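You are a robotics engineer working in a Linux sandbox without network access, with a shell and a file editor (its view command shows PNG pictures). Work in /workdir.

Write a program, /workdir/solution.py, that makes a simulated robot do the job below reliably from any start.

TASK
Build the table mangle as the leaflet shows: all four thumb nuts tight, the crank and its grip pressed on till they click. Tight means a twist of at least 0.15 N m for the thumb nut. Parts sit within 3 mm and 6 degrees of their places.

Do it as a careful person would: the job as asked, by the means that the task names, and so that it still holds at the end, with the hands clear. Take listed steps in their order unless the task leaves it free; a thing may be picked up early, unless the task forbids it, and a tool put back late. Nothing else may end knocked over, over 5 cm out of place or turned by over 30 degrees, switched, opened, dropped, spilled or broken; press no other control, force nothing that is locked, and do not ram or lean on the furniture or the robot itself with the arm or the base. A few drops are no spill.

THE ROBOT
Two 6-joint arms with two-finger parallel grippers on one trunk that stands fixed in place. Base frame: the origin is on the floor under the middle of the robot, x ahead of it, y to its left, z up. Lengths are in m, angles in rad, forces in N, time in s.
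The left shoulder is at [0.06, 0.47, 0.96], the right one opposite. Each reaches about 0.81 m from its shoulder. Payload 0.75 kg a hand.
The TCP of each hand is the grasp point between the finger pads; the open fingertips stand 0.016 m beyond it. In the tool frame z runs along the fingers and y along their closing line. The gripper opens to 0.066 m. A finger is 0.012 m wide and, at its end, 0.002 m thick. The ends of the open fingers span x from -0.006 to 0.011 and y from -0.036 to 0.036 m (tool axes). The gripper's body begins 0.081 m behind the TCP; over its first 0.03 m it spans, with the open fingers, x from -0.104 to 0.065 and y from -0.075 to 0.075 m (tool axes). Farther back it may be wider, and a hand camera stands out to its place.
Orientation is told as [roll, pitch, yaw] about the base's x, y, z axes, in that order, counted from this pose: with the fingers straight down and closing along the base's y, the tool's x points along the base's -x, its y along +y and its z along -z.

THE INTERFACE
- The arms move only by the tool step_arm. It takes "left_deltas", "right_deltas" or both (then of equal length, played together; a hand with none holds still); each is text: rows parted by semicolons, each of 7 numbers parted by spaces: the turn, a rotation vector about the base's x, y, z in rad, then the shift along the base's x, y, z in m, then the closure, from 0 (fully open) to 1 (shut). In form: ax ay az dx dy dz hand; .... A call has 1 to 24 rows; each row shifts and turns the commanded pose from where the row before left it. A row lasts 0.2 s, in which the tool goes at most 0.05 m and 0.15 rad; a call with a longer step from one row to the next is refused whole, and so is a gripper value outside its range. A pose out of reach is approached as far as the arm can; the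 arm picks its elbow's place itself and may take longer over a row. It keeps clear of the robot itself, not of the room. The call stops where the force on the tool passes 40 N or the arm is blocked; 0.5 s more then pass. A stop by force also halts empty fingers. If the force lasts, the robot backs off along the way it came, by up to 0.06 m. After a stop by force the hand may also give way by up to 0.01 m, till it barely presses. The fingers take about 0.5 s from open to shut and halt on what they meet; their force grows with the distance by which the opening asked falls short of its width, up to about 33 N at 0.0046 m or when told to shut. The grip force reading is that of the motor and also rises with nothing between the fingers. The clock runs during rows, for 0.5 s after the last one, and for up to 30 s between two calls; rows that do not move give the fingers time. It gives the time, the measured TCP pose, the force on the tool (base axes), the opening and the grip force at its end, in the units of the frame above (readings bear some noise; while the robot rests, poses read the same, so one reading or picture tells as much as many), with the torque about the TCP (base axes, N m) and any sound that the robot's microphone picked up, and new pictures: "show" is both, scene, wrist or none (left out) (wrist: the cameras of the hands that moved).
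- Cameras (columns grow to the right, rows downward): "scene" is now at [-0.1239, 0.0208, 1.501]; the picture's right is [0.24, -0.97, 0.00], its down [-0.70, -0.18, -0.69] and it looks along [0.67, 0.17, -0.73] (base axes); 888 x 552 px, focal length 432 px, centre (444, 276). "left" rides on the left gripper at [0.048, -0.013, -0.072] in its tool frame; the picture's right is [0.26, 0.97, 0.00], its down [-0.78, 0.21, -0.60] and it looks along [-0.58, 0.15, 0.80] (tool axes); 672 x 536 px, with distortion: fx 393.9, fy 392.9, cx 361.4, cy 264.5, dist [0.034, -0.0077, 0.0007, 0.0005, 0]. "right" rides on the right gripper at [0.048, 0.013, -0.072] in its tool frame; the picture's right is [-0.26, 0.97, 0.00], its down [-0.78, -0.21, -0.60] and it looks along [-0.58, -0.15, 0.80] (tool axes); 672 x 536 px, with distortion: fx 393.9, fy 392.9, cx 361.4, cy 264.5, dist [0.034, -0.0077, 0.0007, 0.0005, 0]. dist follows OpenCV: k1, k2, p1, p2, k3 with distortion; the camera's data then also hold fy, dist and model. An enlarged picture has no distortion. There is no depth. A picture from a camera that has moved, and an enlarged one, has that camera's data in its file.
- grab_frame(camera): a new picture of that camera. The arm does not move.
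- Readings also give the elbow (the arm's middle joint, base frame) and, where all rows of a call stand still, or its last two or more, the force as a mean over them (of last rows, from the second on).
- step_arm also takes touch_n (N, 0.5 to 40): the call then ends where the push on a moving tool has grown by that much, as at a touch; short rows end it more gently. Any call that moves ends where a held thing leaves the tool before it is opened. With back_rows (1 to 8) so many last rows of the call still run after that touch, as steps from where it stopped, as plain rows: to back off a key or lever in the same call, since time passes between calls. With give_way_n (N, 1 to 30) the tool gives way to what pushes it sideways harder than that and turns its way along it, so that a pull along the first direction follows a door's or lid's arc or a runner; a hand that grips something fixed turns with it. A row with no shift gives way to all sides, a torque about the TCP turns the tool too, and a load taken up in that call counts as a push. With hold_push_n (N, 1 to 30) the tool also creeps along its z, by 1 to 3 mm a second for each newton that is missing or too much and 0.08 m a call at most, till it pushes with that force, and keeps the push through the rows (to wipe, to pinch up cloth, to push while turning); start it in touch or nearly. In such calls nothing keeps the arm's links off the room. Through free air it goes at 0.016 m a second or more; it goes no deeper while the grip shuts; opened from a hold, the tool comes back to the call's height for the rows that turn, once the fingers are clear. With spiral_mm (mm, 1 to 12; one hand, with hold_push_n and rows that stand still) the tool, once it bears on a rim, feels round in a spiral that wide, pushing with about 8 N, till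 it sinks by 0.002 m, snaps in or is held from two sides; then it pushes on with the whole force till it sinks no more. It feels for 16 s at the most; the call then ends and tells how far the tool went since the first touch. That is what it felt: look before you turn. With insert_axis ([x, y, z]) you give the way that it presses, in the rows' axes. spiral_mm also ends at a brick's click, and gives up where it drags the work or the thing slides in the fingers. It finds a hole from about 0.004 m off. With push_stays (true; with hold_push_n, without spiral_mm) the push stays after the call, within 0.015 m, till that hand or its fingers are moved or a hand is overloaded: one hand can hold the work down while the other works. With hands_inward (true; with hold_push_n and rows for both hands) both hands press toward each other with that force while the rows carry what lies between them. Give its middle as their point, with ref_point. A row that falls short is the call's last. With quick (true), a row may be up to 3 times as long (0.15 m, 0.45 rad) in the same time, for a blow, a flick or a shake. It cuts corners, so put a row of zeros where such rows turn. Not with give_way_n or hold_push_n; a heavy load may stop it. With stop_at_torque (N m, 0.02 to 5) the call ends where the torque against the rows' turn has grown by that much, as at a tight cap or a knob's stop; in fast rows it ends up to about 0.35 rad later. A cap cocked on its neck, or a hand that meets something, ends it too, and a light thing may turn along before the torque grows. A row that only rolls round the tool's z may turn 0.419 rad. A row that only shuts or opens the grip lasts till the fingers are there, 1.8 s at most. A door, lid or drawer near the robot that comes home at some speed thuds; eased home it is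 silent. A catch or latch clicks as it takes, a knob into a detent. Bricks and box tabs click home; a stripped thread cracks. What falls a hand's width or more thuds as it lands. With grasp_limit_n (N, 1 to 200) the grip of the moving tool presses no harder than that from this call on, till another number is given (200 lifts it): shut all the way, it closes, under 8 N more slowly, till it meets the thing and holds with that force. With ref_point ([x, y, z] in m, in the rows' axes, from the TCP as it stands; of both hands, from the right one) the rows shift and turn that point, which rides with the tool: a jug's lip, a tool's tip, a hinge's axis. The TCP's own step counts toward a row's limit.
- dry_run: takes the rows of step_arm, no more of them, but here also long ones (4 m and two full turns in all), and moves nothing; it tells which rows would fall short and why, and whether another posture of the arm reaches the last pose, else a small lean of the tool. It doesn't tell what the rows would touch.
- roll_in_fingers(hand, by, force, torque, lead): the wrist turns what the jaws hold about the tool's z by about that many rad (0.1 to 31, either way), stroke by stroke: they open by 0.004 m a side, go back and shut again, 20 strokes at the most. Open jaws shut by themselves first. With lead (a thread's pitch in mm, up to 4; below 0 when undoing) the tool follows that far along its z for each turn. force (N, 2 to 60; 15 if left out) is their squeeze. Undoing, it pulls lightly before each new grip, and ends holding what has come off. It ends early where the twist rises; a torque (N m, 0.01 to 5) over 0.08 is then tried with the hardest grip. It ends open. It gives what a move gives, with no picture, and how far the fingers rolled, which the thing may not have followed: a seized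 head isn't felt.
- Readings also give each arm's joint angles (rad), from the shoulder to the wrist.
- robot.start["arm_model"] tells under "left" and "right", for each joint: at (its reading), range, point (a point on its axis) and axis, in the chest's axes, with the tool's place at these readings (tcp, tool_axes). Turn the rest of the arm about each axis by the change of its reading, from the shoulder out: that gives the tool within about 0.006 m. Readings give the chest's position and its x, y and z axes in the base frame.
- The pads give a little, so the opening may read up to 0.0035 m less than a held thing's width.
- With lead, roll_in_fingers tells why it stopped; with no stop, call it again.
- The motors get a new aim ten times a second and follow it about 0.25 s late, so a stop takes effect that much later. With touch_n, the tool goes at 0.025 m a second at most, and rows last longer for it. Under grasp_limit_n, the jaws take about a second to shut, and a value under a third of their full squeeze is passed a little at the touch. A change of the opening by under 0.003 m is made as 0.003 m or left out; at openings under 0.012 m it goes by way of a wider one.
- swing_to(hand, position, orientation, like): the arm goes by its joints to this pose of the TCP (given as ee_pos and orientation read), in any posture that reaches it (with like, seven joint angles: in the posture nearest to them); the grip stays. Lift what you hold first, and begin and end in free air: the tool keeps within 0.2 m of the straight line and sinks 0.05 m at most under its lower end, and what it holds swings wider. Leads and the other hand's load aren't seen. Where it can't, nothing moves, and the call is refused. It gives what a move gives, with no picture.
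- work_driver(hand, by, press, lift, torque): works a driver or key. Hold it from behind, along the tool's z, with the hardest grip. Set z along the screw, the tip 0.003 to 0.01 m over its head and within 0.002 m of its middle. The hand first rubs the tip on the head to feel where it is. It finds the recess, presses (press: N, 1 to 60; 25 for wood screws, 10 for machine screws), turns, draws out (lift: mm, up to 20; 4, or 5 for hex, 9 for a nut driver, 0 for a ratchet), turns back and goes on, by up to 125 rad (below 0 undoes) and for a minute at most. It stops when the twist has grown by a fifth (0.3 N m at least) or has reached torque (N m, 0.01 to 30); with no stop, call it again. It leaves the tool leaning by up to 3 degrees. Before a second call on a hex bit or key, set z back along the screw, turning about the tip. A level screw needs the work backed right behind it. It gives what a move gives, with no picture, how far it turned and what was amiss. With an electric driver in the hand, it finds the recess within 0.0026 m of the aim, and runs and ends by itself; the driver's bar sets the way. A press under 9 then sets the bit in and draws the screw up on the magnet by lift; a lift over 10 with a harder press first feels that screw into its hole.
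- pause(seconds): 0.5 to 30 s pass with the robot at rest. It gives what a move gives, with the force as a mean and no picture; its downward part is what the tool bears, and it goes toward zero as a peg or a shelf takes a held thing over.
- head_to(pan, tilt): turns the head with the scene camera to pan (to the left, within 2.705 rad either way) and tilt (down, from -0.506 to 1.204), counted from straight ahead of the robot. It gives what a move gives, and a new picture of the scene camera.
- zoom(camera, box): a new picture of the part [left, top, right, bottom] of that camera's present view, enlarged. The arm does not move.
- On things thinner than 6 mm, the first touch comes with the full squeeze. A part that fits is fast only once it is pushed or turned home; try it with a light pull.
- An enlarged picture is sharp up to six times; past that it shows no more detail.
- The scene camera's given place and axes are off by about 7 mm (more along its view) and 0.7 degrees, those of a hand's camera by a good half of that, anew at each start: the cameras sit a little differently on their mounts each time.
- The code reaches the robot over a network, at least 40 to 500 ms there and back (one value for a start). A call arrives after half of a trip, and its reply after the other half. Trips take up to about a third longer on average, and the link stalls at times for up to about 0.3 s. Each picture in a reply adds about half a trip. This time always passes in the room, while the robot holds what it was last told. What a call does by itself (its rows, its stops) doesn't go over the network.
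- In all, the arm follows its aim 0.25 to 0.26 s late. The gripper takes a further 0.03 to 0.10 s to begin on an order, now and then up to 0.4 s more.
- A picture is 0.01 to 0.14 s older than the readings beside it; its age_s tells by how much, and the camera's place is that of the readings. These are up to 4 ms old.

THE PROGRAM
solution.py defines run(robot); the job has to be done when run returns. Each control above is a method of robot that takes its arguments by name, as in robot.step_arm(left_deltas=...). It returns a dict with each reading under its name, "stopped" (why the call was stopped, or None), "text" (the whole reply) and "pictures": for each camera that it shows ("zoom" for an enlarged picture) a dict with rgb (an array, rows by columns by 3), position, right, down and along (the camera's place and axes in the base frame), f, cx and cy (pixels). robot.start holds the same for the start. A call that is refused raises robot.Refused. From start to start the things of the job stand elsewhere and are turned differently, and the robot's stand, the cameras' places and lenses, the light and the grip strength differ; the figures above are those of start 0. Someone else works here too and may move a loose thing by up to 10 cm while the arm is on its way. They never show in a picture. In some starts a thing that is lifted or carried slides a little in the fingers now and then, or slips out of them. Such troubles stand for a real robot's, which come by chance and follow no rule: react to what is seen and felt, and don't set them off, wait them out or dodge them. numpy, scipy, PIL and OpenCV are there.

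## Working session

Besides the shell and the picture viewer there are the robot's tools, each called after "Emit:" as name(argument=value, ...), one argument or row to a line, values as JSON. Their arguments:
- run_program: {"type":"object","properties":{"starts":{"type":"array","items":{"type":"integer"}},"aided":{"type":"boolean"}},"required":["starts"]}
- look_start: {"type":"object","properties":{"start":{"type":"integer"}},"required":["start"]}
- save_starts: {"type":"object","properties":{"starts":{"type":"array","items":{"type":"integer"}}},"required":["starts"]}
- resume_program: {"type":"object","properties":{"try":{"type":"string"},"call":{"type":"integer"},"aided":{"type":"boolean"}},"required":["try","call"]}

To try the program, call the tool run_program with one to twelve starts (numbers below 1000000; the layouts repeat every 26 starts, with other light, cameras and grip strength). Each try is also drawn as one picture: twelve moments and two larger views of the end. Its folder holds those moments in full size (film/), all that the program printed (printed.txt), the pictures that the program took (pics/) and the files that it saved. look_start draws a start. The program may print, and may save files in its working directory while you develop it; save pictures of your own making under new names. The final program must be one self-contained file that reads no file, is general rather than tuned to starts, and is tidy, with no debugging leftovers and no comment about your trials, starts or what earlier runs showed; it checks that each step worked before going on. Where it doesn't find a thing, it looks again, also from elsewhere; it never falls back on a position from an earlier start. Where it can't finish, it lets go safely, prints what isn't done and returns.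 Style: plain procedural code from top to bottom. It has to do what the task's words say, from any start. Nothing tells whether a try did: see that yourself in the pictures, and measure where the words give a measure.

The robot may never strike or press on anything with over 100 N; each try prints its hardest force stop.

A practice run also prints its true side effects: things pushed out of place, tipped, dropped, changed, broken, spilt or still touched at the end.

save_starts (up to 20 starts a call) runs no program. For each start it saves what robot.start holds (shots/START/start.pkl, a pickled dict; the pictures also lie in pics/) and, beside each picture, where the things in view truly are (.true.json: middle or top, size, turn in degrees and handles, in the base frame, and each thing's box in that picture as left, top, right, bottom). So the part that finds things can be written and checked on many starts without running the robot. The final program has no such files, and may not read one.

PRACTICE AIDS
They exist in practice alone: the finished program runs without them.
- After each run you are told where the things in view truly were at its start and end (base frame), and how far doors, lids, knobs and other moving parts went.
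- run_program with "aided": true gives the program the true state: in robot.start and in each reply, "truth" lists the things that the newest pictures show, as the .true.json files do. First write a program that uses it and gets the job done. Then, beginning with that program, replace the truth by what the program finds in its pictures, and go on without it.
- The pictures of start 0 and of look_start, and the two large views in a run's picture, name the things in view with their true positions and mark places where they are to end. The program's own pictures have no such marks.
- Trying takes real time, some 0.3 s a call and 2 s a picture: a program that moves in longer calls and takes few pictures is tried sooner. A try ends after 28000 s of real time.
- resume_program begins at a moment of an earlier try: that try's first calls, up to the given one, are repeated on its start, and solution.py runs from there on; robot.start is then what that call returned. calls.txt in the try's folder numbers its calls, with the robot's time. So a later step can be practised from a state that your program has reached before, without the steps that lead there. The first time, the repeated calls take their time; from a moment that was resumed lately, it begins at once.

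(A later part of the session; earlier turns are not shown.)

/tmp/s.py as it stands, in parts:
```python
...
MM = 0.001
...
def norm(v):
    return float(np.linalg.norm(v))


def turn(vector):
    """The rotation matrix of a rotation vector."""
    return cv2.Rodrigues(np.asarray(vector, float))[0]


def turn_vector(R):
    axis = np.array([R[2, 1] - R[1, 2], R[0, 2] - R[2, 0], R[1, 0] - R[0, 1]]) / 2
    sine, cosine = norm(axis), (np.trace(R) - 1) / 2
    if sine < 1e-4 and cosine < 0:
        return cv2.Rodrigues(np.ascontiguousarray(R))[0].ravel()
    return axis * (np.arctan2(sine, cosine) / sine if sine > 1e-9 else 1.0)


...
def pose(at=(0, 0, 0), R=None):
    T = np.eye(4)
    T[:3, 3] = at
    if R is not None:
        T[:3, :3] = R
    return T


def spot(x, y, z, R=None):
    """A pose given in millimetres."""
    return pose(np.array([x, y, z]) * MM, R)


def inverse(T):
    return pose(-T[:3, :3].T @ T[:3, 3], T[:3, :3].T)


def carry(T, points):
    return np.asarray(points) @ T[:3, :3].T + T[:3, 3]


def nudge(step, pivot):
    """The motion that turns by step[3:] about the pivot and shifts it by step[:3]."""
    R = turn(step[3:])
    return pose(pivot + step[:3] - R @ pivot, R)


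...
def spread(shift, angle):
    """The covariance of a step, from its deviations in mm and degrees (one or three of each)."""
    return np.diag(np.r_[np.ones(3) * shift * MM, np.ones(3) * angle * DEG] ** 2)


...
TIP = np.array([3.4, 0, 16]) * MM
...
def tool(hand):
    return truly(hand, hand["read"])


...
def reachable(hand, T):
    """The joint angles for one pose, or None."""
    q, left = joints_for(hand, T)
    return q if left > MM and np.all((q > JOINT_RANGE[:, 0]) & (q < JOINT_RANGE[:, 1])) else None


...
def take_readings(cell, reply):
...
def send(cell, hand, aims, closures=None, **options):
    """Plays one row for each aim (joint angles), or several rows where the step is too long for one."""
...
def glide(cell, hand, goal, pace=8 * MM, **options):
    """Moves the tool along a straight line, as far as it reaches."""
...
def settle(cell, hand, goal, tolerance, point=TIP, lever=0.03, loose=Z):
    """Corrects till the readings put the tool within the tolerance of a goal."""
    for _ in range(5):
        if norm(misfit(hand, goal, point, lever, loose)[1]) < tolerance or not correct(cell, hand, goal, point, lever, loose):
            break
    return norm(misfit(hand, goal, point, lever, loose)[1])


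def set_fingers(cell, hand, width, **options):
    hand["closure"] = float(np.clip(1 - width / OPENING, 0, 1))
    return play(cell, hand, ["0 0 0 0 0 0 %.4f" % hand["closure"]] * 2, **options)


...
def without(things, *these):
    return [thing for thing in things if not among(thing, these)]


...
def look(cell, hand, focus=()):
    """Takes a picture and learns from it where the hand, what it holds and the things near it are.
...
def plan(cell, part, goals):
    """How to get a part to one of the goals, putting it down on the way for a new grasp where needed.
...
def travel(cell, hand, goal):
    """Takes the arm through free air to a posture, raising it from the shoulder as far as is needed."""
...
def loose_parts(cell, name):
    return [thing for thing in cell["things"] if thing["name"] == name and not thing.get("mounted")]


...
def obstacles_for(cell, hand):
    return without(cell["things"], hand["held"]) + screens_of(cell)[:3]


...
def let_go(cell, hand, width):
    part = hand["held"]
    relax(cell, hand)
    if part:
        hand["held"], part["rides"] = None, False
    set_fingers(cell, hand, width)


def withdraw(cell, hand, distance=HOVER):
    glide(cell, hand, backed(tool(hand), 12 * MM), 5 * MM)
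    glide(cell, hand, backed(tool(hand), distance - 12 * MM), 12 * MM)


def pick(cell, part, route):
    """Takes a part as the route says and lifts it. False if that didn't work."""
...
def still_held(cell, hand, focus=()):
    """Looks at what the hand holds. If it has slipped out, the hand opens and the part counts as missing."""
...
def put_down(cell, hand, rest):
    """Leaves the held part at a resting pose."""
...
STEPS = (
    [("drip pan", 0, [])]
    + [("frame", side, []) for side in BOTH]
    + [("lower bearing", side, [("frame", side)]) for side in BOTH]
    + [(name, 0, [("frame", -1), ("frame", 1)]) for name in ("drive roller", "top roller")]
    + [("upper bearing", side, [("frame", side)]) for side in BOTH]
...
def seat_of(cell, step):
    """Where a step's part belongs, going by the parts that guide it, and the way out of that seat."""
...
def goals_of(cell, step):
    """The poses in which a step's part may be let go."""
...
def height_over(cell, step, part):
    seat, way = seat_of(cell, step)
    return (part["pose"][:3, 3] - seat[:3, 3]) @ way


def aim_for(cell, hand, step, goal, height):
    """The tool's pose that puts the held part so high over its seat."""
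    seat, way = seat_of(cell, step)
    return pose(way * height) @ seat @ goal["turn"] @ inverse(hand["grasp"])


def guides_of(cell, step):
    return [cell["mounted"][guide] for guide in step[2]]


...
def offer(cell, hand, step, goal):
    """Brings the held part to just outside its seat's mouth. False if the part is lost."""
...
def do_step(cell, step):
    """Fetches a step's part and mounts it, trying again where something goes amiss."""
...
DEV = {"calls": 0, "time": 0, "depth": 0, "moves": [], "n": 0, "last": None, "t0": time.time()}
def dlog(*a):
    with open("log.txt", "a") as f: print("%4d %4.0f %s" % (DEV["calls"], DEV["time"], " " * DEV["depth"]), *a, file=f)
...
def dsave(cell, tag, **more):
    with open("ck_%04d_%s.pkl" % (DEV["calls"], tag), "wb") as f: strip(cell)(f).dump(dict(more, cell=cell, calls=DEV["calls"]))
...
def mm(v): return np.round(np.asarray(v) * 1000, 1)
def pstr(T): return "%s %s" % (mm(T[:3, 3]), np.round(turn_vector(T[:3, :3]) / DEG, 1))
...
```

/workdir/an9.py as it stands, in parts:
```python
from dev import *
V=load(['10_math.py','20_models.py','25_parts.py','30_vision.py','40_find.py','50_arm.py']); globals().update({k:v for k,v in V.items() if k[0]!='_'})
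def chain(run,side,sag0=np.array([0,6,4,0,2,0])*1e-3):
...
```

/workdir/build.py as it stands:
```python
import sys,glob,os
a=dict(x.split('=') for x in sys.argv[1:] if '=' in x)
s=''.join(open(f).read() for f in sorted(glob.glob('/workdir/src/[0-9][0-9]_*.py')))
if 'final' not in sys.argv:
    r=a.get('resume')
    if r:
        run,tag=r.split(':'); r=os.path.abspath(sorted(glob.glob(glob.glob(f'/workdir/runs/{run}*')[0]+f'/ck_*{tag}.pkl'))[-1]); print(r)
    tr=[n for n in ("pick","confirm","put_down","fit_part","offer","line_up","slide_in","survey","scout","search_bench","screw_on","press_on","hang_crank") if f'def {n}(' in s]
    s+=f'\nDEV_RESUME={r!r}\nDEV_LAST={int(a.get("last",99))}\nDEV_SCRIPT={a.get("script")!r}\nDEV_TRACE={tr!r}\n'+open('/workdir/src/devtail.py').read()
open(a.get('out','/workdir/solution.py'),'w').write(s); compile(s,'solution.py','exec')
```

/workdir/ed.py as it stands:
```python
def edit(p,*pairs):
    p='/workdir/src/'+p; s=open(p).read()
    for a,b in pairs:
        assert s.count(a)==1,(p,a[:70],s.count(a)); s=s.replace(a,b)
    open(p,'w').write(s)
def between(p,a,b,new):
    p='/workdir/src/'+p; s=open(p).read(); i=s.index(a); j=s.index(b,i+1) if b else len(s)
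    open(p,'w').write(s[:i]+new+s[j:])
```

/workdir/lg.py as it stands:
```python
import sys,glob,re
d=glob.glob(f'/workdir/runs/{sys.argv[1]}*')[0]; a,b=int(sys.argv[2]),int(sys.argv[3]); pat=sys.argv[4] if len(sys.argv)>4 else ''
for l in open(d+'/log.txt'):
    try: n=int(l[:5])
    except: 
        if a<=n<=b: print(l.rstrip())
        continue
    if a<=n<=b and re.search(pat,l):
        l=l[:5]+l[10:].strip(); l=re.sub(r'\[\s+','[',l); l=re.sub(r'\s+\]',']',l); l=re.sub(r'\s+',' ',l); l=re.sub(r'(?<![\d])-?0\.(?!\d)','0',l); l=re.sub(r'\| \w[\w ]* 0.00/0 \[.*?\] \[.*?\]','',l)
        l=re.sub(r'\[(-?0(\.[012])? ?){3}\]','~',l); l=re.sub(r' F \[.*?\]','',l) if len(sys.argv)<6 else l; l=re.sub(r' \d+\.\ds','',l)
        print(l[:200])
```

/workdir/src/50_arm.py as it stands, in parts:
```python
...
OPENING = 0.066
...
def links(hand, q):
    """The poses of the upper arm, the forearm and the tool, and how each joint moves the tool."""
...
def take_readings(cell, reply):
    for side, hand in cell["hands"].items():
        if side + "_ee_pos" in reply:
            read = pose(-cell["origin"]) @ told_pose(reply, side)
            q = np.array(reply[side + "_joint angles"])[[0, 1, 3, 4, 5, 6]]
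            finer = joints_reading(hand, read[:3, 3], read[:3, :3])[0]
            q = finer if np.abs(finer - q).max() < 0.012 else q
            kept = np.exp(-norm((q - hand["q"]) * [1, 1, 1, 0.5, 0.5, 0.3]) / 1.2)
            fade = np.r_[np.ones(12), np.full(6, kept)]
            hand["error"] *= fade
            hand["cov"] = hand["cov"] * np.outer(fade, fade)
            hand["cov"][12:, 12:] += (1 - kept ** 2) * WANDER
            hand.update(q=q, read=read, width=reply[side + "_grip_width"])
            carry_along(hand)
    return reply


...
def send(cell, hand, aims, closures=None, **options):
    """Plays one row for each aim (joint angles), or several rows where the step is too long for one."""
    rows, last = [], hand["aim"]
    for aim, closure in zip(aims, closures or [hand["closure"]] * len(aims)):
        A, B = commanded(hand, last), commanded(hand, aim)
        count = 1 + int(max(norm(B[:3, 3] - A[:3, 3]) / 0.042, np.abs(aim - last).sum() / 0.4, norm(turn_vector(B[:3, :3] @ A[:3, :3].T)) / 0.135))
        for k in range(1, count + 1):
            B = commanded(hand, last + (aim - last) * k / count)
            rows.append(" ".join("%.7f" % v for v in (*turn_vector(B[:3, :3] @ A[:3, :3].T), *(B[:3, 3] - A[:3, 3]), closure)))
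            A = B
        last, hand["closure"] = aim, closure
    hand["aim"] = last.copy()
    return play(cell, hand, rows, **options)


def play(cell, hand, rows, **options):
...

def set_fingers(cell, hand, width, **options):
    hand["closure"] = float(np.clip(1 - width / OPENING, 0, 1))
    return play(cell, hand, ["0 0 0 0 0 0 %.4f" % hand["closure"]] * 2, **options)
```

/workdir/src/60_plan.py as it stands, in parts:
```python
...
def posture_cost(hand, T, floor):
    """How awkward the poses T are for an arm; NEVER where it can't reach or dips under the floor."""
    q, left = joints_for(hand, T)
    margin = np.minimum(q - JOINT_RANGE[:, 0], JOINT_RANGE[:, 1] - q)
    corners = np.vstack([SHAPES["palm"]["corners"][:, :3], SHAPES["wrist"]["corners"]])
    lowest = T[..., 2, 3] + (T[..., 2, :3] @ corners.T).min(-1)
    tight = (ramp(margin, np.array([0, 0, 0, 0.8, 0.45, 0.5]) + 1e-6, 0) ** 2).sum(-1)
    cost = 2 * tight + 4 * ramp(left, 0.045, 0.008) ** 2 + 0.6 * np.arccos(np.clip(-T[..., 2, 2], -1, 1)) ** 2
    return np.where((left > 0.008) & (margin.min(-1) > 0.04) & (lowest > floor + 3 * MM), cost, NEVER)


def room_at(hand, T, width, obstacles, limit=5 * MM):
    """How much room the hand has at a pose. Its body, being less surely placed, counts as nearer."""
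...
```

```bash
cd /workdir && cat > x2.py <<'E'
def rep(tag, r, hand):
    s=hand["side"]
    dlog(tag, "tool", pstr(tool(hand)), "q", np.round(hand["q"]*1000), "F", r[s+"_contact_force"], "T", r[s+"_wrist_torque"], "w", r[s+"_grip_width"], r[s+"_gripper_force"])
ok = do_step(cell, STEPS[11]); dlog("BAR", ok)
dsave(cell, "s12", index=12)
if ok:
    step = STEPS[12]
    for _ in range(8):
        holder = next((h for h in cell["hands"].values() if h["held"]), None)
        parts = [holder["held"]] if holder else loose_parts(cell, "thumb nut")
        routes = [(route, part) for part in parts for route in [plan(cell, part, goals_of(cell, step))] if route]
        route, part = min(routes, key=lambda o: o[0]["cost"])
        if not holder: pick(cell, part, route)
        elif "turn" not in route["stop"]: put_down(cell, holder, route["stop"]["pose"])
        else: break
    hand, goal = holder, route["stop"]
    guides = guides_of(cell, step)
    travel(cell, hand, reachable(hand, aim_for(cell, hand, step, goal, 32 * MM))); still_held(cell, hand, guides)
    offer(cell, hand, step, goal)
    dsave(cell, "offered", index=12, goal=goal)
    r = glide(cell, hand, aim_for(cell, hand, step, goal, 4 * MM), 1.5 * MM, contact=True); rep("down", r, hand)
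    still_held(cell, hand, guides); dlog("height", mm(height_over(cell, step, part)), pstr(inverse(seat_of(cell, step)[0]) @ part["pose"]), "grasp", pstr(hand["grasp"]))
    dsave(cell, "down", index=12, goal=goal)
    for by in (1.5, 3.0, 6.3, 12.6):
        r = take_readings(cell, robot.roll_in_fingers(hand=hand["side"], by=by, force=10, lead=1.0)); rep("roll %s" % by, r, hand)
        hand["aim"] = hand["q"].copy()
        if hand["held"]:
            hand["held"], part["rides"] = None, False
        part["pose"] = pose(height_over(cell, step, part) * Z) @ seat_of(cell, step)[0]; part["cov"] = spread((1, 1, 2), 3)
        look(cell, hand, [part]); dlog("height", mm(height_over(cell, step, part)), pstr(inverse(seat_of(cell, step)[0]) @ part["pose"]), "in tool", pstr(inverse(tool(hand)) @ part["pose"]))
    dsave(cell, "rolled", index=12, goal=goal)
E
python build.py resume=016_start4:s11 script=x2.py
```

```text
/workdir/runs/016_start4/ck_0909_s11.pkl
```

Emit:
resume_program(
  try="016_start4",
  call=909,
)

```text
start 4: the program ran to its end; ended at 1388 s after 106 calls; force stops 0; side effects: none; picture: runs/019_start4/film.png
truly, at the start (base frame, m): drip pan middle [0.518, -0.075, 0.76], turned -90.0 degrees; side frame middle [0.513, 0.405, 0.829], turned -90.0 degrees; lower bearing middle [0.44, 0.431, 0.761], turned 107.0 degrees; upper bearing middle [0.343, 0.422, 0.766], turned 57.0 degrees; rubber buffer middle [0.426, -0.014, 0.759], turned 106.0 degrees; side frame middle [0.513, 0.48, 0.829], turned -90.0 degrees; lower bearing middle [0.285, 0.455, 0.761], turned -3.0 degrees; upper bearing middle [0.401, 0.495, 0.766], turned -171.0 degrees; rubber buffer middle [0.37, -0.204, 0.759], turned 8.0 degrees; drive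 roller middle [0.317, 0.14, 0.774], turned 0.0 degrees; top roller middle [0.387, 0.15, 0.774], turned 0.0 degrees; top bar middle [0.428, 0.33, 0.763], turned 0.0 degrees; thumb nut middle [0.404, -0.082, 0.757], turned -139.0 degrees; thumb nut middle [0.342, -0.091, 0.757], turned 160.0 degrees; thumb nut middle [0.31, -0.043, 0.757], turned 135.0 degrees; thumb nut middle [0.3, -0.179, 0.757], turned -92.0 degrees
truly, at the end (base frame, m): drip pan middle [0.51, 0.146, 0.776], turned -90.0 degrees; side frame middle [0.509, 0.244, 0.845], turned -90.0 degrees; lower bearing middle [0.509, 0.053, 0.813], turned -90.0 degrees; upper bearing middle [0.509, 0.243, 0.883], turned 90.0 degrees; rubber buffer middle [0.51, 0.053, 0.899], turned 90.0 degrees; side frame middle [0.51, 0.054, 0.845], turned -90.0 degrees; lower bearing middle [0.509, 0.243, 0.813], turned 90.0 degrees; upper bearing middle [0.51, 0.054, 0.883], turned -90.0 degrees; rubber buffer middle [0.509, 0.243, 0.899], turned -90.0 degrees; drive roller middle [0.51, 0.139, 0.826], turned 0.0 degrees; top roller middle [0.509, 0.148, 0.866], turned 0.0 degrees; top bar middle [0.51, 0.149, 0.922], turned -90.0 degrees; thumb nut middle [0.404, -0.082, 0.757], turned -139.0 degrees; thumb nut middle [0.342, -0.091, 0.757], turned 160.0 degrees; thumb nut middle [0.485, 0.243, 0.93], turned 165.0 degrees; thumb nut middle [0.3, -0.179, 0.757], turned -92.0 degrees
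```

```bash
cd /workdir; python lg.py 019 900 2000 | grep -v -E "^ ?[0-9]+ (move|settle|[A-Z_]+$)" | tail -70
```

```text
 923 look l [-0.4 -0.4 -0.2] ~ | top bar 0.68/932 ~ ~
 926 fingers 0.0 -> 15.5 33.3
 929 look l [1.1 0.9 -0.6] ~ | held 0.68/825 [0.5 -0.1 0.2] [0 -0.5 0]
 929 pick = True
 929 plan top bar [-81.7 182. 42.2] [0.7 -0.1 90.4] left cost 0.2 n1 w16 z@pick [2. 0 -10.] z@stop [0 -2. -10.] goal
 933 look l [-0.3 0.3 -0.3] [0.3 -0.1 1.] | held 0.70/1046 [2.8 0.1 6.3] [-0.1 -0.4 -0.1] | frame 0.74/201 [-0.1 -0.3 0] ~ | frame 0.65/291 ~ ~
 936 look l [-0.6 0.2 -1.2] ~ | held 0.70/1049 ~ ~ | frame 0.74/200 ~ ~ | frame 0.66/313 ~ ~
 936 line_up = True
 939 look l [0.1 0.1 0.8] ~ | held 0.71/1044 ~ ~ | frame 0.76/161 ~ ~ | frame 0.65/273 ~ ~
 946 look l ~ ~ | held 0.70/1044 ~ [-0.3 -0.7 0] | frame 0.73/132 ~ ~ | frame 0.66/231 ~ ~
 951 look l ~ ~ | held 0.70/1045 ~ ~ | frame 0.76/145 ~ ~ | frame 0.67/259 ~ ~
 951 line_up = True
 951 offer = True
 955 look l [0 -0.3 -0.2] ~ | held 0.71/1024 ~ ~ | frame 0.69/158 ~ ~ | frame 0.67/234 ~ ~
 959 look l ~ ~ | held 0.70/1024 ~ ~ | frame 0.70/160 ~ ~ | frame 0.66/230 ~ ~
 963 look l ~ ~ | held 0.70/1008 ~ [0.2 0.3 0] | frame 0.70/162 ~ ~ | frame 0.68/222 ~ ~
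 963 slide_in = True
 965 fingers 30.0 -> 30.6 0.1
 969 look l ~ [0.1 0 0.4] | top bar 0.68/1026 [0.5 -0.3 0.8] ~
 969 seated True [0.8 -1.3 160.] ~ seat [0.2 -1. 159.2] ~
 969 seated True [0.8 -1.3 160.] ~ seat [0.2 -1. 159.2] ~
 969 fit_part = True
 969 BAR True
 969 plan thumb nut [-199.1 -192.6 -0.1] [-0.1 -0.2 5.5] left cost 0.0 n1 w22 z@pick [0 0 -10.] z@stop [0 0 -10.] goal
 969 plan thumb nut [-208.7 -329. 0.3] [-0.1 0.1 0.3] left cost 0.7 n1 w22 z@pick [0 -6. -8.] z@stop [3. 6. -8.] goal
 969 plan thumb nut [-166.7 -240.9 0] [0 -0.2 1.3] left cost 0.1 n1 w22 z@pick [0 -3. -9.] z@stop [1. 3. -9.] goal
 969 plan thumb nut [-104.8 -231.7 0.3] [-0.3 -0.1 -0.5] left cost 0.3 n1 w22 z@pick [4. -3. -9.] z@stop [1. 5. -9.] goal
 970 fingers 66.0 -> 65.9 0.0
 973 look l [0.9 2.4 2.2] [-0.1 -0.5 0] | thumb nut 0.69/75 [-0.2 -0.4 0] ~
 973 confirm = True
 974 fingers 35.6 -> 36.0 0.0
 976 look l [-0.6 0 -0.3] ~ | thumb nut 0.71/98 ~ [0 0 -0.4]
 983 look l ~ ~ | thumb nut 0.71/106 ~ [0 0 -0.6]
 986 look l [-0.3 -0.1 -0.1] ~ | thumb nut 0.70/109 ~ [0 0 -0.3]
 987 fingers 0.0 -> 20.9 32.4
 989 look l [0.6 0.6 0.3] ~ | held 0.64/97 [0 0 -0.3] [-0.1 -0.8 0.1]
 989 pick = True
 989 plan thumb nut [-200.9 -190.5 37.2] [0.5 1.1 4.2] left cost 0.0 n1 w22 z@pick [0 0 -10.] z@stop [0 0 -10.] goal
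 992 look l [-0.8 -0.7 -0.1] [0.1 0.5 0.4] | held 0.61/93 [-0.2 -0.1 0.5] ~ | frame 0.44/98 ~ ~ | top bar 0.64/235 [-0.1 0.4 0] ~
 994 look l ~ ~ | held 0.64/90 ~ ~ | frame 0.47/95 ~ ~ | top bar 0.64/273 ~ ~
 994 line_up = True
 996 look l ~ ~ | held 0.61/90 ~ ~ | frame 0.49/103 ~ ~ | top bar 0.62/259 ~ ~
1002 look l ~ ~ | held 0.61/90 ~ ~ | frame 0.55/105 ~ ~ | top bar 0.62/262 ~ ~
1005 look l ~ ~ | held 0.61/90 ~ ~ | frame 0.60/116 ~ ~ | top bar 0.65/256 ~ ~
1005 line_up = True
1005 offer = True
1006 down tool [-25.6 91.1 197.5] [-142.1 -110.4 -1.7] q [493. 435. 1339. 27. 1329. -1239.] T [0.11, 0.45, 0.03] w 0.0205 32.7
1007 look l ~ ~ | held 0.59/90 ~ ~ | frame 0.62/124 ~ ~ | top bar 0.59/254 ~ ~
1007 height 6.4 [-0.1 -0.5 6.4] [-0.3 0.1 104.9] grasp [2.6 0 23.8] [-173.7 45.5 -1.4]
1008 STOPPED roll_in_fingers the arm has no room for the strokes
1008 TEXT roll_in_fingers fingers rolled: 1.117 | strokes: 4
1008 roll 1.5 tool [-24.5 91.4 198.4] [-173.6 40.6 -1.9] q [497. 435. 1336. 10. 1338. -3008.] T [-0.25, -0.32, 0.03] w 0.0212 9.0
1009 look l [-1.4 2.5 -0.8] [0.4 0.8 0.1] | thumb nut 0.54/94 [0.4 -0.9 -2.1] ~
1009 height 5.2 [0.3 -0.9 5.2] ~ in tool [1.5 0.4 25.] [173.6 -40.2 0.1]
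1010 STOPPED roll_in_fingers the force on the tool changed by as much as was asked; the commanded pose is now the measured one
1010 TEXT roll_in_fingers fingers rolled: 0.0 | strokes: 0
1010 roll 3.0 tool [-27.3 92.6 221.3] [-172.7 42.1 0.9] q [501. 431. 1262. 9. 1433. -3023.] T [-0.26, -0.29, 0.01] w 0.0659 0.1
1011 look l [0.4 -0.4 0] ~ | thumb nut 0.65/89 [0.1 -0.7 -0.1] [-0.3 0.3 0.1]
1011 height 5.1 [0.1 -0.7 5.1] [-0.3 0.3 0.1] in tool [2.3 -0.8 48.8] [172.4 -41.9 -1.]
1012 STOPPED roll_in_fingers the jaws are shut, and hold nothing
1012 TEXT roll_in_fingers fingers rolled: 0.0 | strokes: 0
1012 roll 6.3 tool [-26.6 91.8 223.] [-172.8 41.8 1.1] q [501. 432. 1255. 10. 1439. -3023.] T [-0.18, -0.11, -0.02] w 0.0 24.9
1013 look l ~ ~ | thumb nut 0.62/73 [0.2 -0.7 0] [-0.6 0.2 0.1]
1013 height 5.1 [0.2 -0.7 5.1] [-0.6 0.2 0.1] in tool [2.1 -0.9 50.7] [172.2 -41.9 -1.1]
1014 STOPPED roll_in_fingers the jaws are shut, and hold nothing
1014 TEXT roll_in_fingers fingers rolled: 0.0 | strokes: 0
1014 roll 12.6 tool [-26.7 91.8 223.3] [-172.8 41.9 1.] q [501. 432. 1254. 10. 1440. -3023.] T [-0.15, -0.09, 0.0] w 0.0 25.8
1015 look l ~ ~ | thumb nut 0.61/73 [0.1 -0.7 0.1] [-0.4 0.5 0.1]
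1015 height 5.1 [0.1 -0.7 5.1] [-0.4 0.5 0.1] in tool [1.9 -0.9 50.9] [172.3 -42. -0.6]
1015 END real 1928 cpu 15
```

```bash
cd /workdir && sed -n 1005,1016p runs/019_start4/calls.txt; python - <<'E'
s=open('x2.py').read()
i=s.index('    for by in (1.5')
s=s[:i]+'''    sgn = hand["sign"]
    def roll(by, closure, **o):
        q = hand["aim"].copy(); q[5] += sgn * by
        return send(cell, hand, [q, q], [closure, closure], **o)
    def nutlook():
        part["cov"] = spread((0.5, 0.5, 1.5), 2)
        look(cell, hand, [part]); dlog("height", mm(height_over(cell, step, part)), "in tool", mm((inverse(tool(hand)) @ middle_pose())[:3, 3]))
    def middle_pose(): return part["pose"] @ spot(0, 0, 9)
    r = roll(0.8, 1.0); rep("first", r, hand)
    let_go(cell, hand, 30 * MM)
    part["pose"] = pose(height_over(cell, step, part) * Z) @ seat_of(cell, step)[0]
    nutlook()
    total = 0.8
    for k in range(30):
        q = hand["aim"].copy(); q[5] = -sgn * 1.2
        r = send(cell, hand, [q, q])
        nutlook()
        T = tool(hand); c = middle_pose()[:3, 3]
        goal = pose(c - T[:3, :3] @ np.array([0.5, 0, 14]) * MM, T[:3, :3])
        settle(cell, hand, goal, 1.2 * MM, TIP, 0.005, 0 * Z)
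        r = set_fingers(cell, hand, 19.5 * MM); rep("shut", r, hand)
        q0 = hand["q"][5]
        r = roll(2.4, hand["closure"], stop_at_torque=0.2); total += sgn * (hand["q"][5] - q0); rep("turned %.1f" % total, r, hand)
        if r["stopped"] or abs(r[hand["side"] + "_wrist_torque"][2]) > 0.2:
            for j in range(4):
                r = set_fingers(cell, hand, 0); q0 = hand["q"][5]
                r = roll(0.15, 1.0); total += sgn * (hand["q"][5] - q0); rep("hard %.2f" % total, r, hand)
            let_go(cell, hand, 30 * MM); nutlook()
            break
        r = set_fingers(cell, hand, 30 * MM)
    dsave(cell, "rolled", index=12, goal=goal)
    withdraw(cell, hand)
'''
open('x2.py','w').write(s)
E
python build.py resume=016_start4:s11 script=x2.py
```

```text
1005 1293.5 s grab_frame
1006 1295.8 s step_arm
1007 1295.9 s grab_frame
1008 1343.6 s roll_in_fingers
1009 1343.7 s grab_frame
1010 1378.9 s roll_in_fingers
1011 1378.9 s grab_frame
1012 1385.1 s roll_in_fingers
1013 1385.2 s grab_frame
1014 1387.4 s roll_in_fingers
1015 1387.5 s grab_frame
/workdir/runs/016_start4/ck_0909_s11.pkl
```

Emit:
resume_program(
  try="016_start4",
  call=909,
)

```text
start 4: the program ran to its end; ended at 1656 s after 280 calls; force stops 0; side effects: none; picture: runs/020_start4/film.png
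truly, at the start (base frame, m): drip pan middle [0.518, -0.075, 0.76], turned -90.0 degrees; side frame middle [0.513, 0.405, 0.829], turned -90.0 degrees; lower bearing middle [0.44, 0.431, 0.761], turned 107.0 degrees; upper bearing middle [0.343, 0.422, 0.766], turned 57.0 degrees; rubber buffer middle [0.426, -0.014, 0.759], turned 106.0 degrees; side frame middle [0.513, 0.48, 0.829], turned -90.0 degrees; lower bearing middle [0.285, 0.455, 0.761], turned -3.0 degrees; upper bearing middle [0.401, 0.495, 0.766], turned -171.0 degrees; rubber buffer middle [0.37, -0.204, 0.759], turned 8.0 degrees; drive roller middle [0.317, 0.14, 0.774], turned 0.0 degrees; top roller middle [0.387, 0.15, 0.774], turned 0.0 degrees; top bar middle [0.428, 0.33, 0.763], turned 0.0 degrees; thumb nut middle [0.404, -0.082, 0.757], turned -139.0 degrees; thumb nut middle [0.342, -0.091, 0.757], turned 160.0 degrees; thumb nut middle [0.31, -0.043, 0.757], turned 135.0 degrees; thumb nut middle [0.3, -0.179, 0.757], turned -92.0 degrees
truly, at the end (base frame, m): drip pan middle [0.511, 0.146, 0.776], turned -90.0 degrees; side frame middle [0.51, 0.244, 0.845], turned -90.0 degrees; lower bearing middle [0.51, 0.053, 0.813], turned -90.0 degrees; upper bearing middle [0.509, 0.244, 0.883], turned 90.0 degrees; rubber buffer middle [0.51, 0.053, 0.899], turned 90.0 degrees; side frame middle [0.51, 0.054, 0.845], turned -90.0 degrees; lower bearing middle [0.51, 0.243, 0.813], turned 90.0 degrees; upper bearing middle [0.509, 0.053, 0.883], turned -90.0 degrees; rubber buffer middle [0.509, 0.243, 0.899], turned -90.0 degrees; drive roller middle [0.511, 0.139, 0.826], turned 0.0 degrees; top roller middle [0.509, 0.148, 0.866], turned 0.0 degrees; top bar middle [0.509,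 0.149, 0.922], turned -90.0 degrees; thumb nut middle [0.404, -0.082, 0.757], turned -139.0 degrees; thumb nut middle [0.342, -0.091, 0.757], turned 160.0 degrees; thumb nut middle [0.486, 0.244, 0.924], turned -14.0 degrees; thumb nut middle [0.3, -0.179, 0.757], turned -92.0 degrees
```

```bash
cd /workdir; python lg.py 020 1005 2000 "down|first|height|shut|turned|hard|STOP|TEXT|END|Err" F | sed -e 's/tool \(\[[^]]*\]\) \[[^]]*\]/\1/' | tail -70
```

```text
1039 down [-20. 95.1 197.6] q [468. 447. 1318. 59. 1343. 814.] F [-2.2, 0.8, 0.6] T [-0.07, -0.27, 0.0] w 0.0209 32.6
1040 height 6.1 [0.2 0.1 6.1] [-0.2 -0.3 -135.] grasp [3.5 0.1 24.2] [173.5 -46.7 0.7]
1041 first [-21. 94.3 197.8] q [471. 447. 1317. 59. 1343. 26.] F [-0.3, -1.3, -0.7] T [-0.05, -0.09, 0.06] w 0.0209 33.1
1044 height 6.0 in tool [3.3 -0.8 16.1]
1046 height 6.0 in tool [2.6 2.8 16.9]
1049 shut [-23.2 95.2 196.1] q [470. 448. 1320. 58. 1352. 1199.] F [5.0, -2.7, 2.1] T [0.06, 0.19, 0.01] w 0.0212 9.5
1050 turned 3.2 [-23.4 93.9 195.7] q [475. 446. 1325. 54. 1346. -1194.] F [16.9, -11.0, 7.3] T [0.3, 0.27, 0.02] w 0.0212 9.4
1053 height 5.6 in tool [0.3 0 16.2]
1056 shut [-23.4 95. 194.7] q [470. 445. 1330. 61. 1340. 1191.] F [13.8, -7.2, 9.5] T [0.28, 0.31, -0.06] w 0.0212 5.8
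1057 turned 5.6 [-23.1 94. 191.9] q [475. 436. 1355. 54. 1307. -1199.] F [9.6, -5.7, 4.4] T [-0.03, -0.16, 0.01] w 0.0209 4.0
1060 height 5.2 in tool [-0.1 -1.6 15.5]
1064 shut [-24.3 94.3 194.8] q [472. 438. 1342. 60. 1328. 1194.] F [-7.2, 3.5, -0.7] T [-0.08, 0.23, 0.02] w 0.0209 9.7
1065 turned 8.0 [-23.1 93.8 193.6] q [476. 427. 1364. 53. 1295. -1196.] F [14.2, -8.0, 10.5] T [0.26, 0.39, 0.04] w 0.0209 9.0
1068 height 4.7 in tool [-0.6 -0.3 15.9]
1071 shut [-23.8 94.9 194.7] q [472. 435. 1347. 57. 1319. 1211.] F [-1.7, 0.9, 2.6] T [0.01, 0.06, 0.03] w 0.0212 9.3
1072 turned 10.4 [-23.3 93.6 191.6] q [479. 425. 1374. 48. 1282. -1181.] F [11.6, -7.9, 10.2] T [0.28, 0.46, 0.04] w 0.0212 10.1
1075 height 4.5 in tool [0.2 -0.9 13.5]
1076 shut [-23.8 95.2 194.6] q [469. 435. 1347. 62. 1321. 1193.] F [-7.0, 2.8, 0.5] T [0.29, 0.23, -0.08] w 0.0216 7.6
1077 turned 12.7 [-23.1 92.8 189.9] q [480. 434. 1365. 48. 1291. -1187.] F [10.1, -6.8, 7.4] T [0.11, 0.34, 0.03] w 0.0212 8.4
1080 height 4.2 in tool [0.1 -0.7 12.1]
1084 shut [-23.6 95. 194.5] q [470. 436. 1346. 60. 1320. 1189.] F [-6.4, 2.5, -0.6] T [0.09, 0.15, -0.01] w 0.0212 5.5
1085 turned 15.1 [-23. 92.8 192.3] q [475. 437. 1352. 59. 1307. -1205.] F [11.8, -6.0, 9.0] T [0.15, 0.54, 0.08] w 0.0209 5.0
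1088 height 3.7 in tool [-0.3 0.4 14.6]
1089 shut [-23.9 94.2 194.8] q [471. 437. 1342. 63. 1322. 1196.] F [-5.1, 1.5, 2.4] T [0.06, 0.22, 0.0] w 0.0209 9.8
1090 turned 17.5 [-22.6 93.2 193.] q [475. 435. 1353. 57. 1304. -1194.] F [5.7, -4.0, 6.5] T [0.1, -0.01, 0.01] w 0.0209 6.9
1093 height 3.1 in tool [-0.2 0.7 16.]
1099 shut [-23. 94.9 194.1] q [468. 438. 1344. 65. 1319. 1197.] F [-8.9, 3.9, -0.3] T [0.06, -0.08, 0.06] w 0.0209 9.6
1100 turned 19.9 [-22.6 92.4 192.5] q [475. 430. 1363. 62. 1291. -1192.] F [7.5, -5.0, 8.7] T [0.11, 0.43, 0.05] w 0.0209 8.5
1103 height 2.9 in tool [0.1 -0.3 15.9]
1105 shut [-23.6 94.7 192.1] q [470. 432. 1359. 64. 1301. 1194.] F [-5.2, 2.1, 3.8] T [0.1, 0.2, 0.03] w 0.0212 9.7
1106 turned 22.3 [-23.2 93.2 189.4] q [478. 421. 1387. 52. 1263. -1191.] F [8.4, -5.9, 8.7] T [0.2, 0.3, 0.04] w 0.0212 9.4
1109 height 2.6 in tool [0.4 -0.8 12.2]
1115 shut [-24.1 95.3 191.5] q [457. 437. 1357. 92. 1309. 1199.] F [7.4, -2.8, 6.4] T [0.29, 0.28, -0.06] w 0.0216 6.6
1116 turned 24.7 [-22.8 94.8 190.] q [464. 428. 1376. 79. 1281. -1188.] F [13.7, -6.6, 7.6] T [0.11, 0.43, 0.0] w 0.0212 8.8
1119 height 2.3 in tool [-1.5 -2.4 14.2]
1122 shut [-23.8 95.5 192.7] q [459. 436. 1353. 89. 1313. 1197.] F [-3.1, 1.7, 2.9] T [0.31, 0.28, -0.03] w 0.0216 7.3
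1123 turned 27.1 [-22.6 93. 188.8] q [468. 436. 1366. 77. 1288. -1186.] F [7.2, -4.2, 6.3] T [0.08, 0.1, 0.04] w 0.0209 7.1
1126 height 2.0 in tool [-0.7 -0.8 12.]
1131 shut [-23.4 94.9 192.6] q [458. 437. 1350. 93. 1313. 1205.] F [2.7, -1.8, 4.8] T [0.3, 0.26, -0.05] w 0.0212 4.8
1132 turned 29.5 [-22.4 94.2 190.4] q [465. 432. 1365. 77. 1292. -1180.] F [3.2, -1.0, 4.1] T [0.07, 0.28, 0.02] w 0.0205 6.4
1135 height 1.7 in tool [-0.9 -1.1 15.1]
1137 shut [-23.1 94.7 192.3] q [459. 433. 1358. 89. 1301. 1198.] F [4.9, -3.4, 8.3] T [0.25, 0.42, -0.08] w 0.0212 5.4
1138 turned 31.8 [-22.9 93.1 186.5] q [468. 424. 1394. 77. 1253. -1185.] F [6.9, -4.9, 5.7] T [0.05, 0.18, 0.03] w 0.0209 6.3
1141 height 1.2 in tool [0.8 -1.2 13.6]
1143 shut [-23.2 95.3 190.9] q [460. 435. 1360. 86. 1299. 1202.] F [-6.0, 3.1, 1.1] T [-0.05, 0.07, -0.04] w 0.0212 4.9
1144 turned 34.2 [-22.7 93.2 185.6] q [467. 432. 1384. 78. 1264. -1187.] F [3.1, -2.6, 3.7] T [-0.01, -0.06, 0.03] w 0.0209 6.3
1147 height 1.0 in tool [1.1 0.1 12.1]
1150 shut [-23.6 95.2 192.1] q [459. 436. 1354. 88. 1309. 1207.] F [-9.0, 4.6, -0.1] T [0.01, -0.31, 0.06] w 0.0212 5.8
1151 turned 36.6 [-22.4 93.7 189.7] q [466. 438. 1359. 77. 1298. -1177.] F [-5.6, 1.5, -0.1] T [-0.15, -0.29, 0.03] w 0.0212 7.8
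1154 height 0.5 in tool [-0.1 0.4 16.2]
1157 shut [-23.3 95.3 190.4] q [458. 440. 1352. 89. 1311. 1205.] F [-15.9, 7.4, 0.5] T [-0.25, -0.34, 0.07] w 0.0212 7.4
1158 turned 39.0 [-22.4 93.5 184.3] q [464. 439. 1376. 83. 1275. -1178.] F [14.1, -7.8, 5.5] T [0.26, 0.35, 0.05] w 0.0209 5.7
1161 height 1.0 in tool [-0.8 -1. 12.1]
1164 shut [-23.6 95.2 190.5] q [458. 438. 1357. 91. 1306. 1194.] F [-14.9, 6.5, -0.9] T [0.0, -0.34, 0.01] w 0.0212 9.4
1165 turned 41.4 [-22.6 91.8 189.6] q [467. 439. 1358. 83. 1296. -1188.] F [-4.3, 0.7, -0.4] T [-0.01, -0.2, 0.06] w 0.0209 8.4
1168 height 0.9 in tool [-1. 0.4 13.8]
1170 shut [-23.1 95.6 190.7] q [459. 440. 1353. 85. 1309. 1203.] F [-5.0, 2.2, 0.1] T [0.09, -0.06, 0.05] w 0.0209 6.2
1171 turned 43.8 [-22.5 92.3 189.2] q [467. 441. 1357. 82. 1298. -1187.] F [12.3, -9.1, 7.6] T [0.14, 0.44, 0.06] w 0.0209 6.6
1174 height 1.0 in tool [0.2 0.7 14.2]
1175 shut [-23.3 95.1 190.9] q [460. 441. 1350. 84. 1312. 1207.] F [2.1, -0.6, 5.4] T [0.1, 0.38, 0.0] w 0.0209 6.9
1176 STOPPED step_arm stopped in row 6 (left hand): the held thing left the tool; the commanded pose is now the measured one
1176 turned 44.5 [-26.7 95.9 191.4] q [463. 441. 1349. 83. 1331. 445.] F [0.0, 1.1, 2.3] T [-0.23, -0.32, -0.04] w 0.0184 28.5
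1178 hard 44.65 [-27.7 96.7 191.3] q [462. 440. 1350. 84. 1336. 325.] F [4.9, -2.2, 7.8] T [-0.06, 0.02, 0.38] w 0.0176 26.1
1180 hard 44.79 [-28.3 98.1 191.3] q [462. 439. 1351. 79. 1340. 179.] F [-15.1, 9.5, 0.0] T [-0.24, -0.21, 0.36] w 0.0173 24.8
1182 hard 44.94 [-27.6 99.3 191.2] q [460. 440. 1351. 78. 1341. 32.] F [0.5, 1.0, 5.5] T [0.08, 0.26, 0.38] w 0.0169 24.2
1184 hard 45.10 [-26.7 100.8 191.1] q [456. 440. 1351. 77. 1341. -133.] F [-6.3, 6.9, 1.4] T [-0.12, -0.17, 0.15] w 0.0166 22.5
1187 height 0.6 in tool [-6.9 -2.3 14.9]
1189 END real 797 cpu 26
```

```bash
cd /workdir && python - <<'E'
from ed import *
edit('50_arm.py',
("""    rows, last = [], hand["aim"]
""","""    rows, last, pace = [], hand["aim"], 3.1 if options.get("quick") else 1.0
"""),
("""        count = 1 + int(max(norm(B[:3, 3] - A[:3, 3]) / 0.042, np.abs(aim - last).sum() / 0.4, norm(turn_vector(B[:3, :3] @ A[:3, :3].T)) / 0.135))
""","""        count = 1 + int(max(norm(B[:3, 3] - A[:3, 3]) / 0.042, np.abs(aim - last).sum() / 0.4, norm(turn_vector(B[:3, :3] @ A[:3, :3].T)) / 0.135) / pace)
"""),
("""    hand["closure"] = float(np.clip(1 - width / OPENING, 0, 1))
    return play(cell, hand, ["0 0 0 0 0 0 %.4f" % hand["closure"]] * 2, **options)
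""","""    hand["closure"] = closure_for(width)
    return play(cell, hand, ["0 0 0 0 0 0 %.4f" % hand["closure"]], **options)
"""),
("""def set_fingers(""","""def closure_for(width):
    return float(np.clip(1 - width / OPENING, 0, 1))


def set_fingers("""),
("""hand.update(q=q, read=read, width=reply[side + "_grip_width"])""",
 """hand.update(q=q, read=read, width=reply[side + "_grip_width"], wrench=np.r_[reply[side + "_contact_force"], reply[side + "_wrist_torque"]])"""))
edit('60_plan.py',
("""+ 0.6 * np.arccos(np.clip(-T[..., 2, 2], -1, 1)) ** 2
""","""+ 0.6 * np.arccos(np.clip(-T[..., 2, 2], -1, 1)) ** 2 \\
        + 0.04 * (q[..., 3] ** 2 + q[..., 5] ** 2)
"""))
E
cat > src/83_nuts.py <<'E'


# ---------------------------------------------------------------- turning the thumb nuts

PITCH = 1.0 * MM
TIGHT = 0.27
NUT_POINT = np.array([2.6, 0, 16]) * MM


def rolled(hand, q, angle):
    """The posture with the wrist rolled clockwise, as seen along the fingers."""
    return q + [0, 0, 0, 0, 0, hand["sign"] * angle]


def around_nut(nut, R):
    """The tool's pose, turned by R, that has the nut between the fingertips."""
    return pose(carry(nut["pose"], 7.5 * MM * Z) - R @ NUT_POINT, R)


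def swing_room(cell, hand, nut, R, opening):
    """How far the wrist may roll each way with the fingertips staying on the nut's rim."""
    obstacles = without(obstacles_for(cell, hand), nut)
    for swing in (0.8, 0.6, 0.5, 0.4, 0.3):
        poses = [around_nut(nut, R) @ pose(R=turn(share * swing * Z)) for share in (-1, -0.5, 0.5, 1)]
        if all(abs(T[2, 1]) < 0.2 and room_at(hand, T, opening, obstacles) > 1.5 * MM for T in poses):
            return swing
    return 0.2


def watch_nut(cell, hand, nut, seat):
    """How high the nut stands over its seat, or None if the picture doesn't show it on its stud."""
    nut["cov"] = spread((0.7, 0.7, 1.2), 1.5)
    if look(cell, hand, [nut]) is None or nut["score"] < 0.3:
        return None
    return (nut["pose"][:3, 3] - seat[:3, 3]) @ seat[:3, 2]


def spin_down(cell, hand, nut, seat, R, grip):
    """Spins a nut down its thread with a light grip, stroke by stroke. False if it doesn't go down."""
    loose, light = closure_for(grip + 9 * MM), closure_for(grip - 1.5 * MM)
    swing = swing_room(cell, hand, nut, R, grip + 9 * MM)
    strokes = 2 if swing > 0.4 else 3
    rolls, closures = zip(*([(-swing, loose), (-swing, light), (swing, light), (swing, loose)] * strokes + [(0, loose)]))
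    gain = strokes * 2 * swing * -R[2, 2] / (2 * np.pi) * PITCH
    for _ in range(10):
        height = watch_nut(cell, hand, nut, seat)
        if height is None:
            return False
        for _ in range(int(np.clip(height, 0.7 * MM, 1.6 * MM) / gain + 0.5)):
            settle(cell, hand, around_nut(nut, R), 1.4 * MM, NUT_POINT, 0.01, 0.5 * Z)
            send(cell, hand, [rolled(hand, hand["aim"], angle) for angle in rolls], closures, quick=True)
            nut["pose"] = pose(-min(gain, max(height, 0)) * Z) @ nut["pose"]
        if height < 1.5 * MM:
            return True
    return False


def twist_of(hand):
    """The clockwise twist that the wrist puts on what the fingers hold."""
    return -hand["wrench"][3:] @ hand["read"][:3, 2]


def tighten(cell, hand, nut, seat, R, grip):
    """Turns a nut about its own axis with the hardest grip till the twist is reached. False if it isn't."""
    for _ in range(12):
        if watch_nut(cell, hand, nut, seat) is None:
            return False
        start = around_nut(nut, turn(0.25 * Z) @ R) @ pose(-0.8 * MM * X)
        glide(cell, hand, start)
        settle(cell, hand, start, 1.2 * MM, NUT_POINT, 0.01, 0.5 * Z)
        set_fingers(cell, hand, 0.0)
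        twist = 0.0
        for _ in range(4):
            if hand["width"] > grip - MM and twist < TIGHT:
                glide(cell, hand, nudge(np.r_[0, 0, 0, -0.15 * seat[:3, 2]], nut["pose"][:3, 3]) @ tool(hand), 4 * MM, contact=True)
                twist = twist_of(hand) * (hand["width"] > grip - MM)
        let_go(cell, hand, grip + 9 * MM)
        if twist >= TIGHT:
            return True
    return False
E
cat > x2.py <<'E'
REC=[]
def rep(tag, hand):
    REC.append(dict(tag=tag,q=hand["q"].copy(),aim=hand["aim"].copy(),w=hand["wrench"].copy(),J=links(hand,hand["q"])[3],side=hand["side"])); pickle.dump(REC,open("rec.pkl","wb"))
    dlog("REP",tag, mm(tool(hand)[:3,3]), "aim-q", np.round((hand["aim"]-hand["q"])*1000), "W", np.round(hand["wrench"][:3],1), np.round(hand["wrench"][3:]*100), "tw %.2f"%twist_of(hand), "w", mm(hand["width"]), DEV["last"].get(hand["side"]+"_gripper_force"))
def nut_on(step):
    for _ in range(8):
        holder = next((h for h in cell["hands"].values() if h["held"]), None)
        parts = [holder["held"]] if holder else loose_parts(cell, "thumb nut")
        routes = [(route, part) for part in parts for route in [plan(cell, part, goals_of(cell, step))] if route]
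        route, part = min(routes, key=lambda o: o[0]["cost"])
        if not holder: pick(cell, part, route)
        elif "turn" not in route["stop"]: put_down(cell, holder, route["stop"]["pose"])
        else: break
    hand, goal = holder, route["stop"]
    guides = guides_of(cell, step)
    travel(cell, hand, reachable(hand, aim_for(cell, hand, step, goal, 32 * MM))); still_held(cell, hand, guides)
    offer(cell, hand, step, goal)
    glide(cell, hand, aim_for(cell, hand, step, goal, 4 * MM), 1.5 * MM, contact=True); rep("down", hand)
    still_held(cell, hand, guides); dlog("height", mm(height_over(cell, step, part)), pstr(inverse(seat_of(cell, step)[0]) @ part["pose"]), "q", hand["q"]*1000)
    seat = seat_of(cell, step)[0]; R = tool(hand)[:3,:3]; grip = hand["width"]
    glide(cell, hand, nudge(np.r_[0,0,-1*MM,0,0,-0.7], part["pose"][:3,3]) @ tool(hand), 8*MM, contact=True); rep("first", hand)
    let_go(cell, hand, grip + 9*MM)
    part["pose"] = pose(height_over(cell, step, part) * Z) @ seat
    glide(cell, hand, around_nut(part, R), 12*MM)
    part["mounted"]=True; cell["mounted"][step[:2]] = part
    dlog("spin", spin_down(cell, hand, part, seat, R, grip), "swing", swing_room(cell, hand, part, R, grip+9*MM), "tilt", np.degrees(np.arccos(-R[2,2])))
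    watch_nut(cell, hand, part, seat)
    for sq in (1.5, 3, 20):
        settle(cell, hand, around_nut(part, R) @ pose(-0.8*MM*X), 1.2 * MM, NUT_POINT, 0.01, 0.5 * Z)
        set_fingers(cell, hand, grip - sq*MM); rep("shut %s" % sq, hand)
        for k in range(4):
            glide(cell, hand, nudge(np.r_[0, 0, 0, -0.15 * seat[:3, 2]], part["pose"][:3, 3]) @ tool(hand), 4 * MM, contact=True); rep("orbit", hand)
        let_go(cell, hand, grip + 9*MM); glide(cell, hand, around_nut(part, R), 12*MM); watch_nut(cell, hand, part, seat)
    return hand, part, seat, R, grip
_w = watch_nut
def watch_nut(cell, hand, nut, seat):
    h = _w(cell, hand, nut, seat); dlog("watch", h and mm(h), "in tool", mm(carry(inverse(tool(hand)) @ nut["pose"], 7.5*MM*Z))); return h
spin_down.__globals__["watch_nut"] = watch_nut
ok = do_step(cell, STEPS[11]); dlog("BAR", ok)
hand, part, seat, R, grip = nut_on(("thumb nut", (-1, 1), [("frame", -1), ("top bar", 0)]))
settle(cell, hand, around_nut(part, R) @ pose(-0.8*MM*X), 1.2 * MM, NUT_POINT, 0.01, 0.5 * Z)
set_fingers(cell, hand, 0); rep("shut", hand)
a0 = hand["aim"].copy()
for j, amounts in ((0, (20, 50, -20, -50, 0)), (3, (40, -40, 0)), (4, (20, -20, 0)), (2, (10, -10, 0)), (1, (15, -15, 0)), (5, (20, -20, 0))):
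    for a in amounts:
        q = a0.copy(); q[j] += a / 1000
        send(cell, hand, [q, q, q]); rep("j%d %d" % (j, a), hand)
let_go(cell, hand, grip + 9*MM); watch_nut(cell, hand, part, seat)
withdraw(cell, hand)
E
python build.py resume=016_start4:s11 script=x2.py
```

```text
/workdir/runs/016_start4/ck_0909_s11.pkl
```

Emit:
resume_program(
  try="016_start4",
  call=909,
)

```text
start 4: the program ran to its end; ended at 1789 s after 276 calls; force stops 0; side effects: none; picture: runs/021_start4/film.png
truly, at the start (base frame, m): drip pan middle [0.518, -0.075, 0.76], turned -90.0 degrees; side frame middle [0.513, 0.405, 0.829], turned -90.0 degrees; lower bearing middle [0.44, 0.431, 0.761], turned 107.0 degrees; upper bearing middle [0.343, 0.422, 0.766], turned 57.0 degrees; rubber buffer middle [0.426, -0.014, 0.759], turned 106.0 degrees; side frame middle [0.513, 0.48, 0.829], turned -90.0 degrees; lower bearing middle [0.285, 0.455, 0.761], turned -3.0 degrees; upper bearing middle [0.401, 0.495, 0.766], turned -171.0 degrees; rubber buffer middle [0.37, -0.204, 0.759], turned 8.0 degrees; drive roller middle [0.317, 0.14, 0.774], turned 0.0 degrees; top roller middle [0.387, 0.15, 0.774], turned 0.0 degrees; top bar middle [0.428, 0.33, 0.763], turned 0.0 degrees; thumb nut middle [0.404, -0.082, 0.757], turned -139.0 degrees; thumb nut middle [0.342, -0.091, 0.757], turned 160.0 degrees; thumb nut middle [0.31, -0.043, 0.757], turned 135.0 degrees; thumb nut middle [0.3, -0.179, 0.757], turned -92.0 degrees
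truly, at the end (base frame, m): drip pan middle [0.51, 0.146, 0.776], turned -90.0 degrees; side frame middle [0.509, 0.244, 0.845], turned -90.0 degrees; lower bearing middle [0.509, 0.054, 0.813], turned -90.0 degrees; upper bearing middle [0.509, 0.244, 0.883], turned 90.0 degrees; rubber buffer middle [0.509, 0.055, 0.899], turned 90.0 degrees; side frame middle [0.509, 0.054, 0.845], turned -90.0 degrees; lower bearing middle [0.509, 0.244, 0.813], turned 90.0 degrees; upper bearing middle [0.51, 0.054, 0.883], turned -90.0 degrees; rubber buffer middle [0.509, 0.244, 0.899], turned -90.0 degrees; drive roller middle [0.51, 0.14, 0.826], turned 0.0 degrees; top roller middle [0.51, 0.149, 0.866], turned 0.0 degrees; top bar middle [0.509, 0.148, 0.922], turned -90.0 degrees; thumb nut middle [0.533, 0.054, 0.927], turned -149.0 degrees; thumb nut middle [0.342, -0.091, 0.757], turned 160.0 degrees; thumb nut middle [0.31, -0.043, 0.757], turned 135.0 degrees; thumb nut middle [0.3, -0.179, 0.757], turned -92.0 degrees
```

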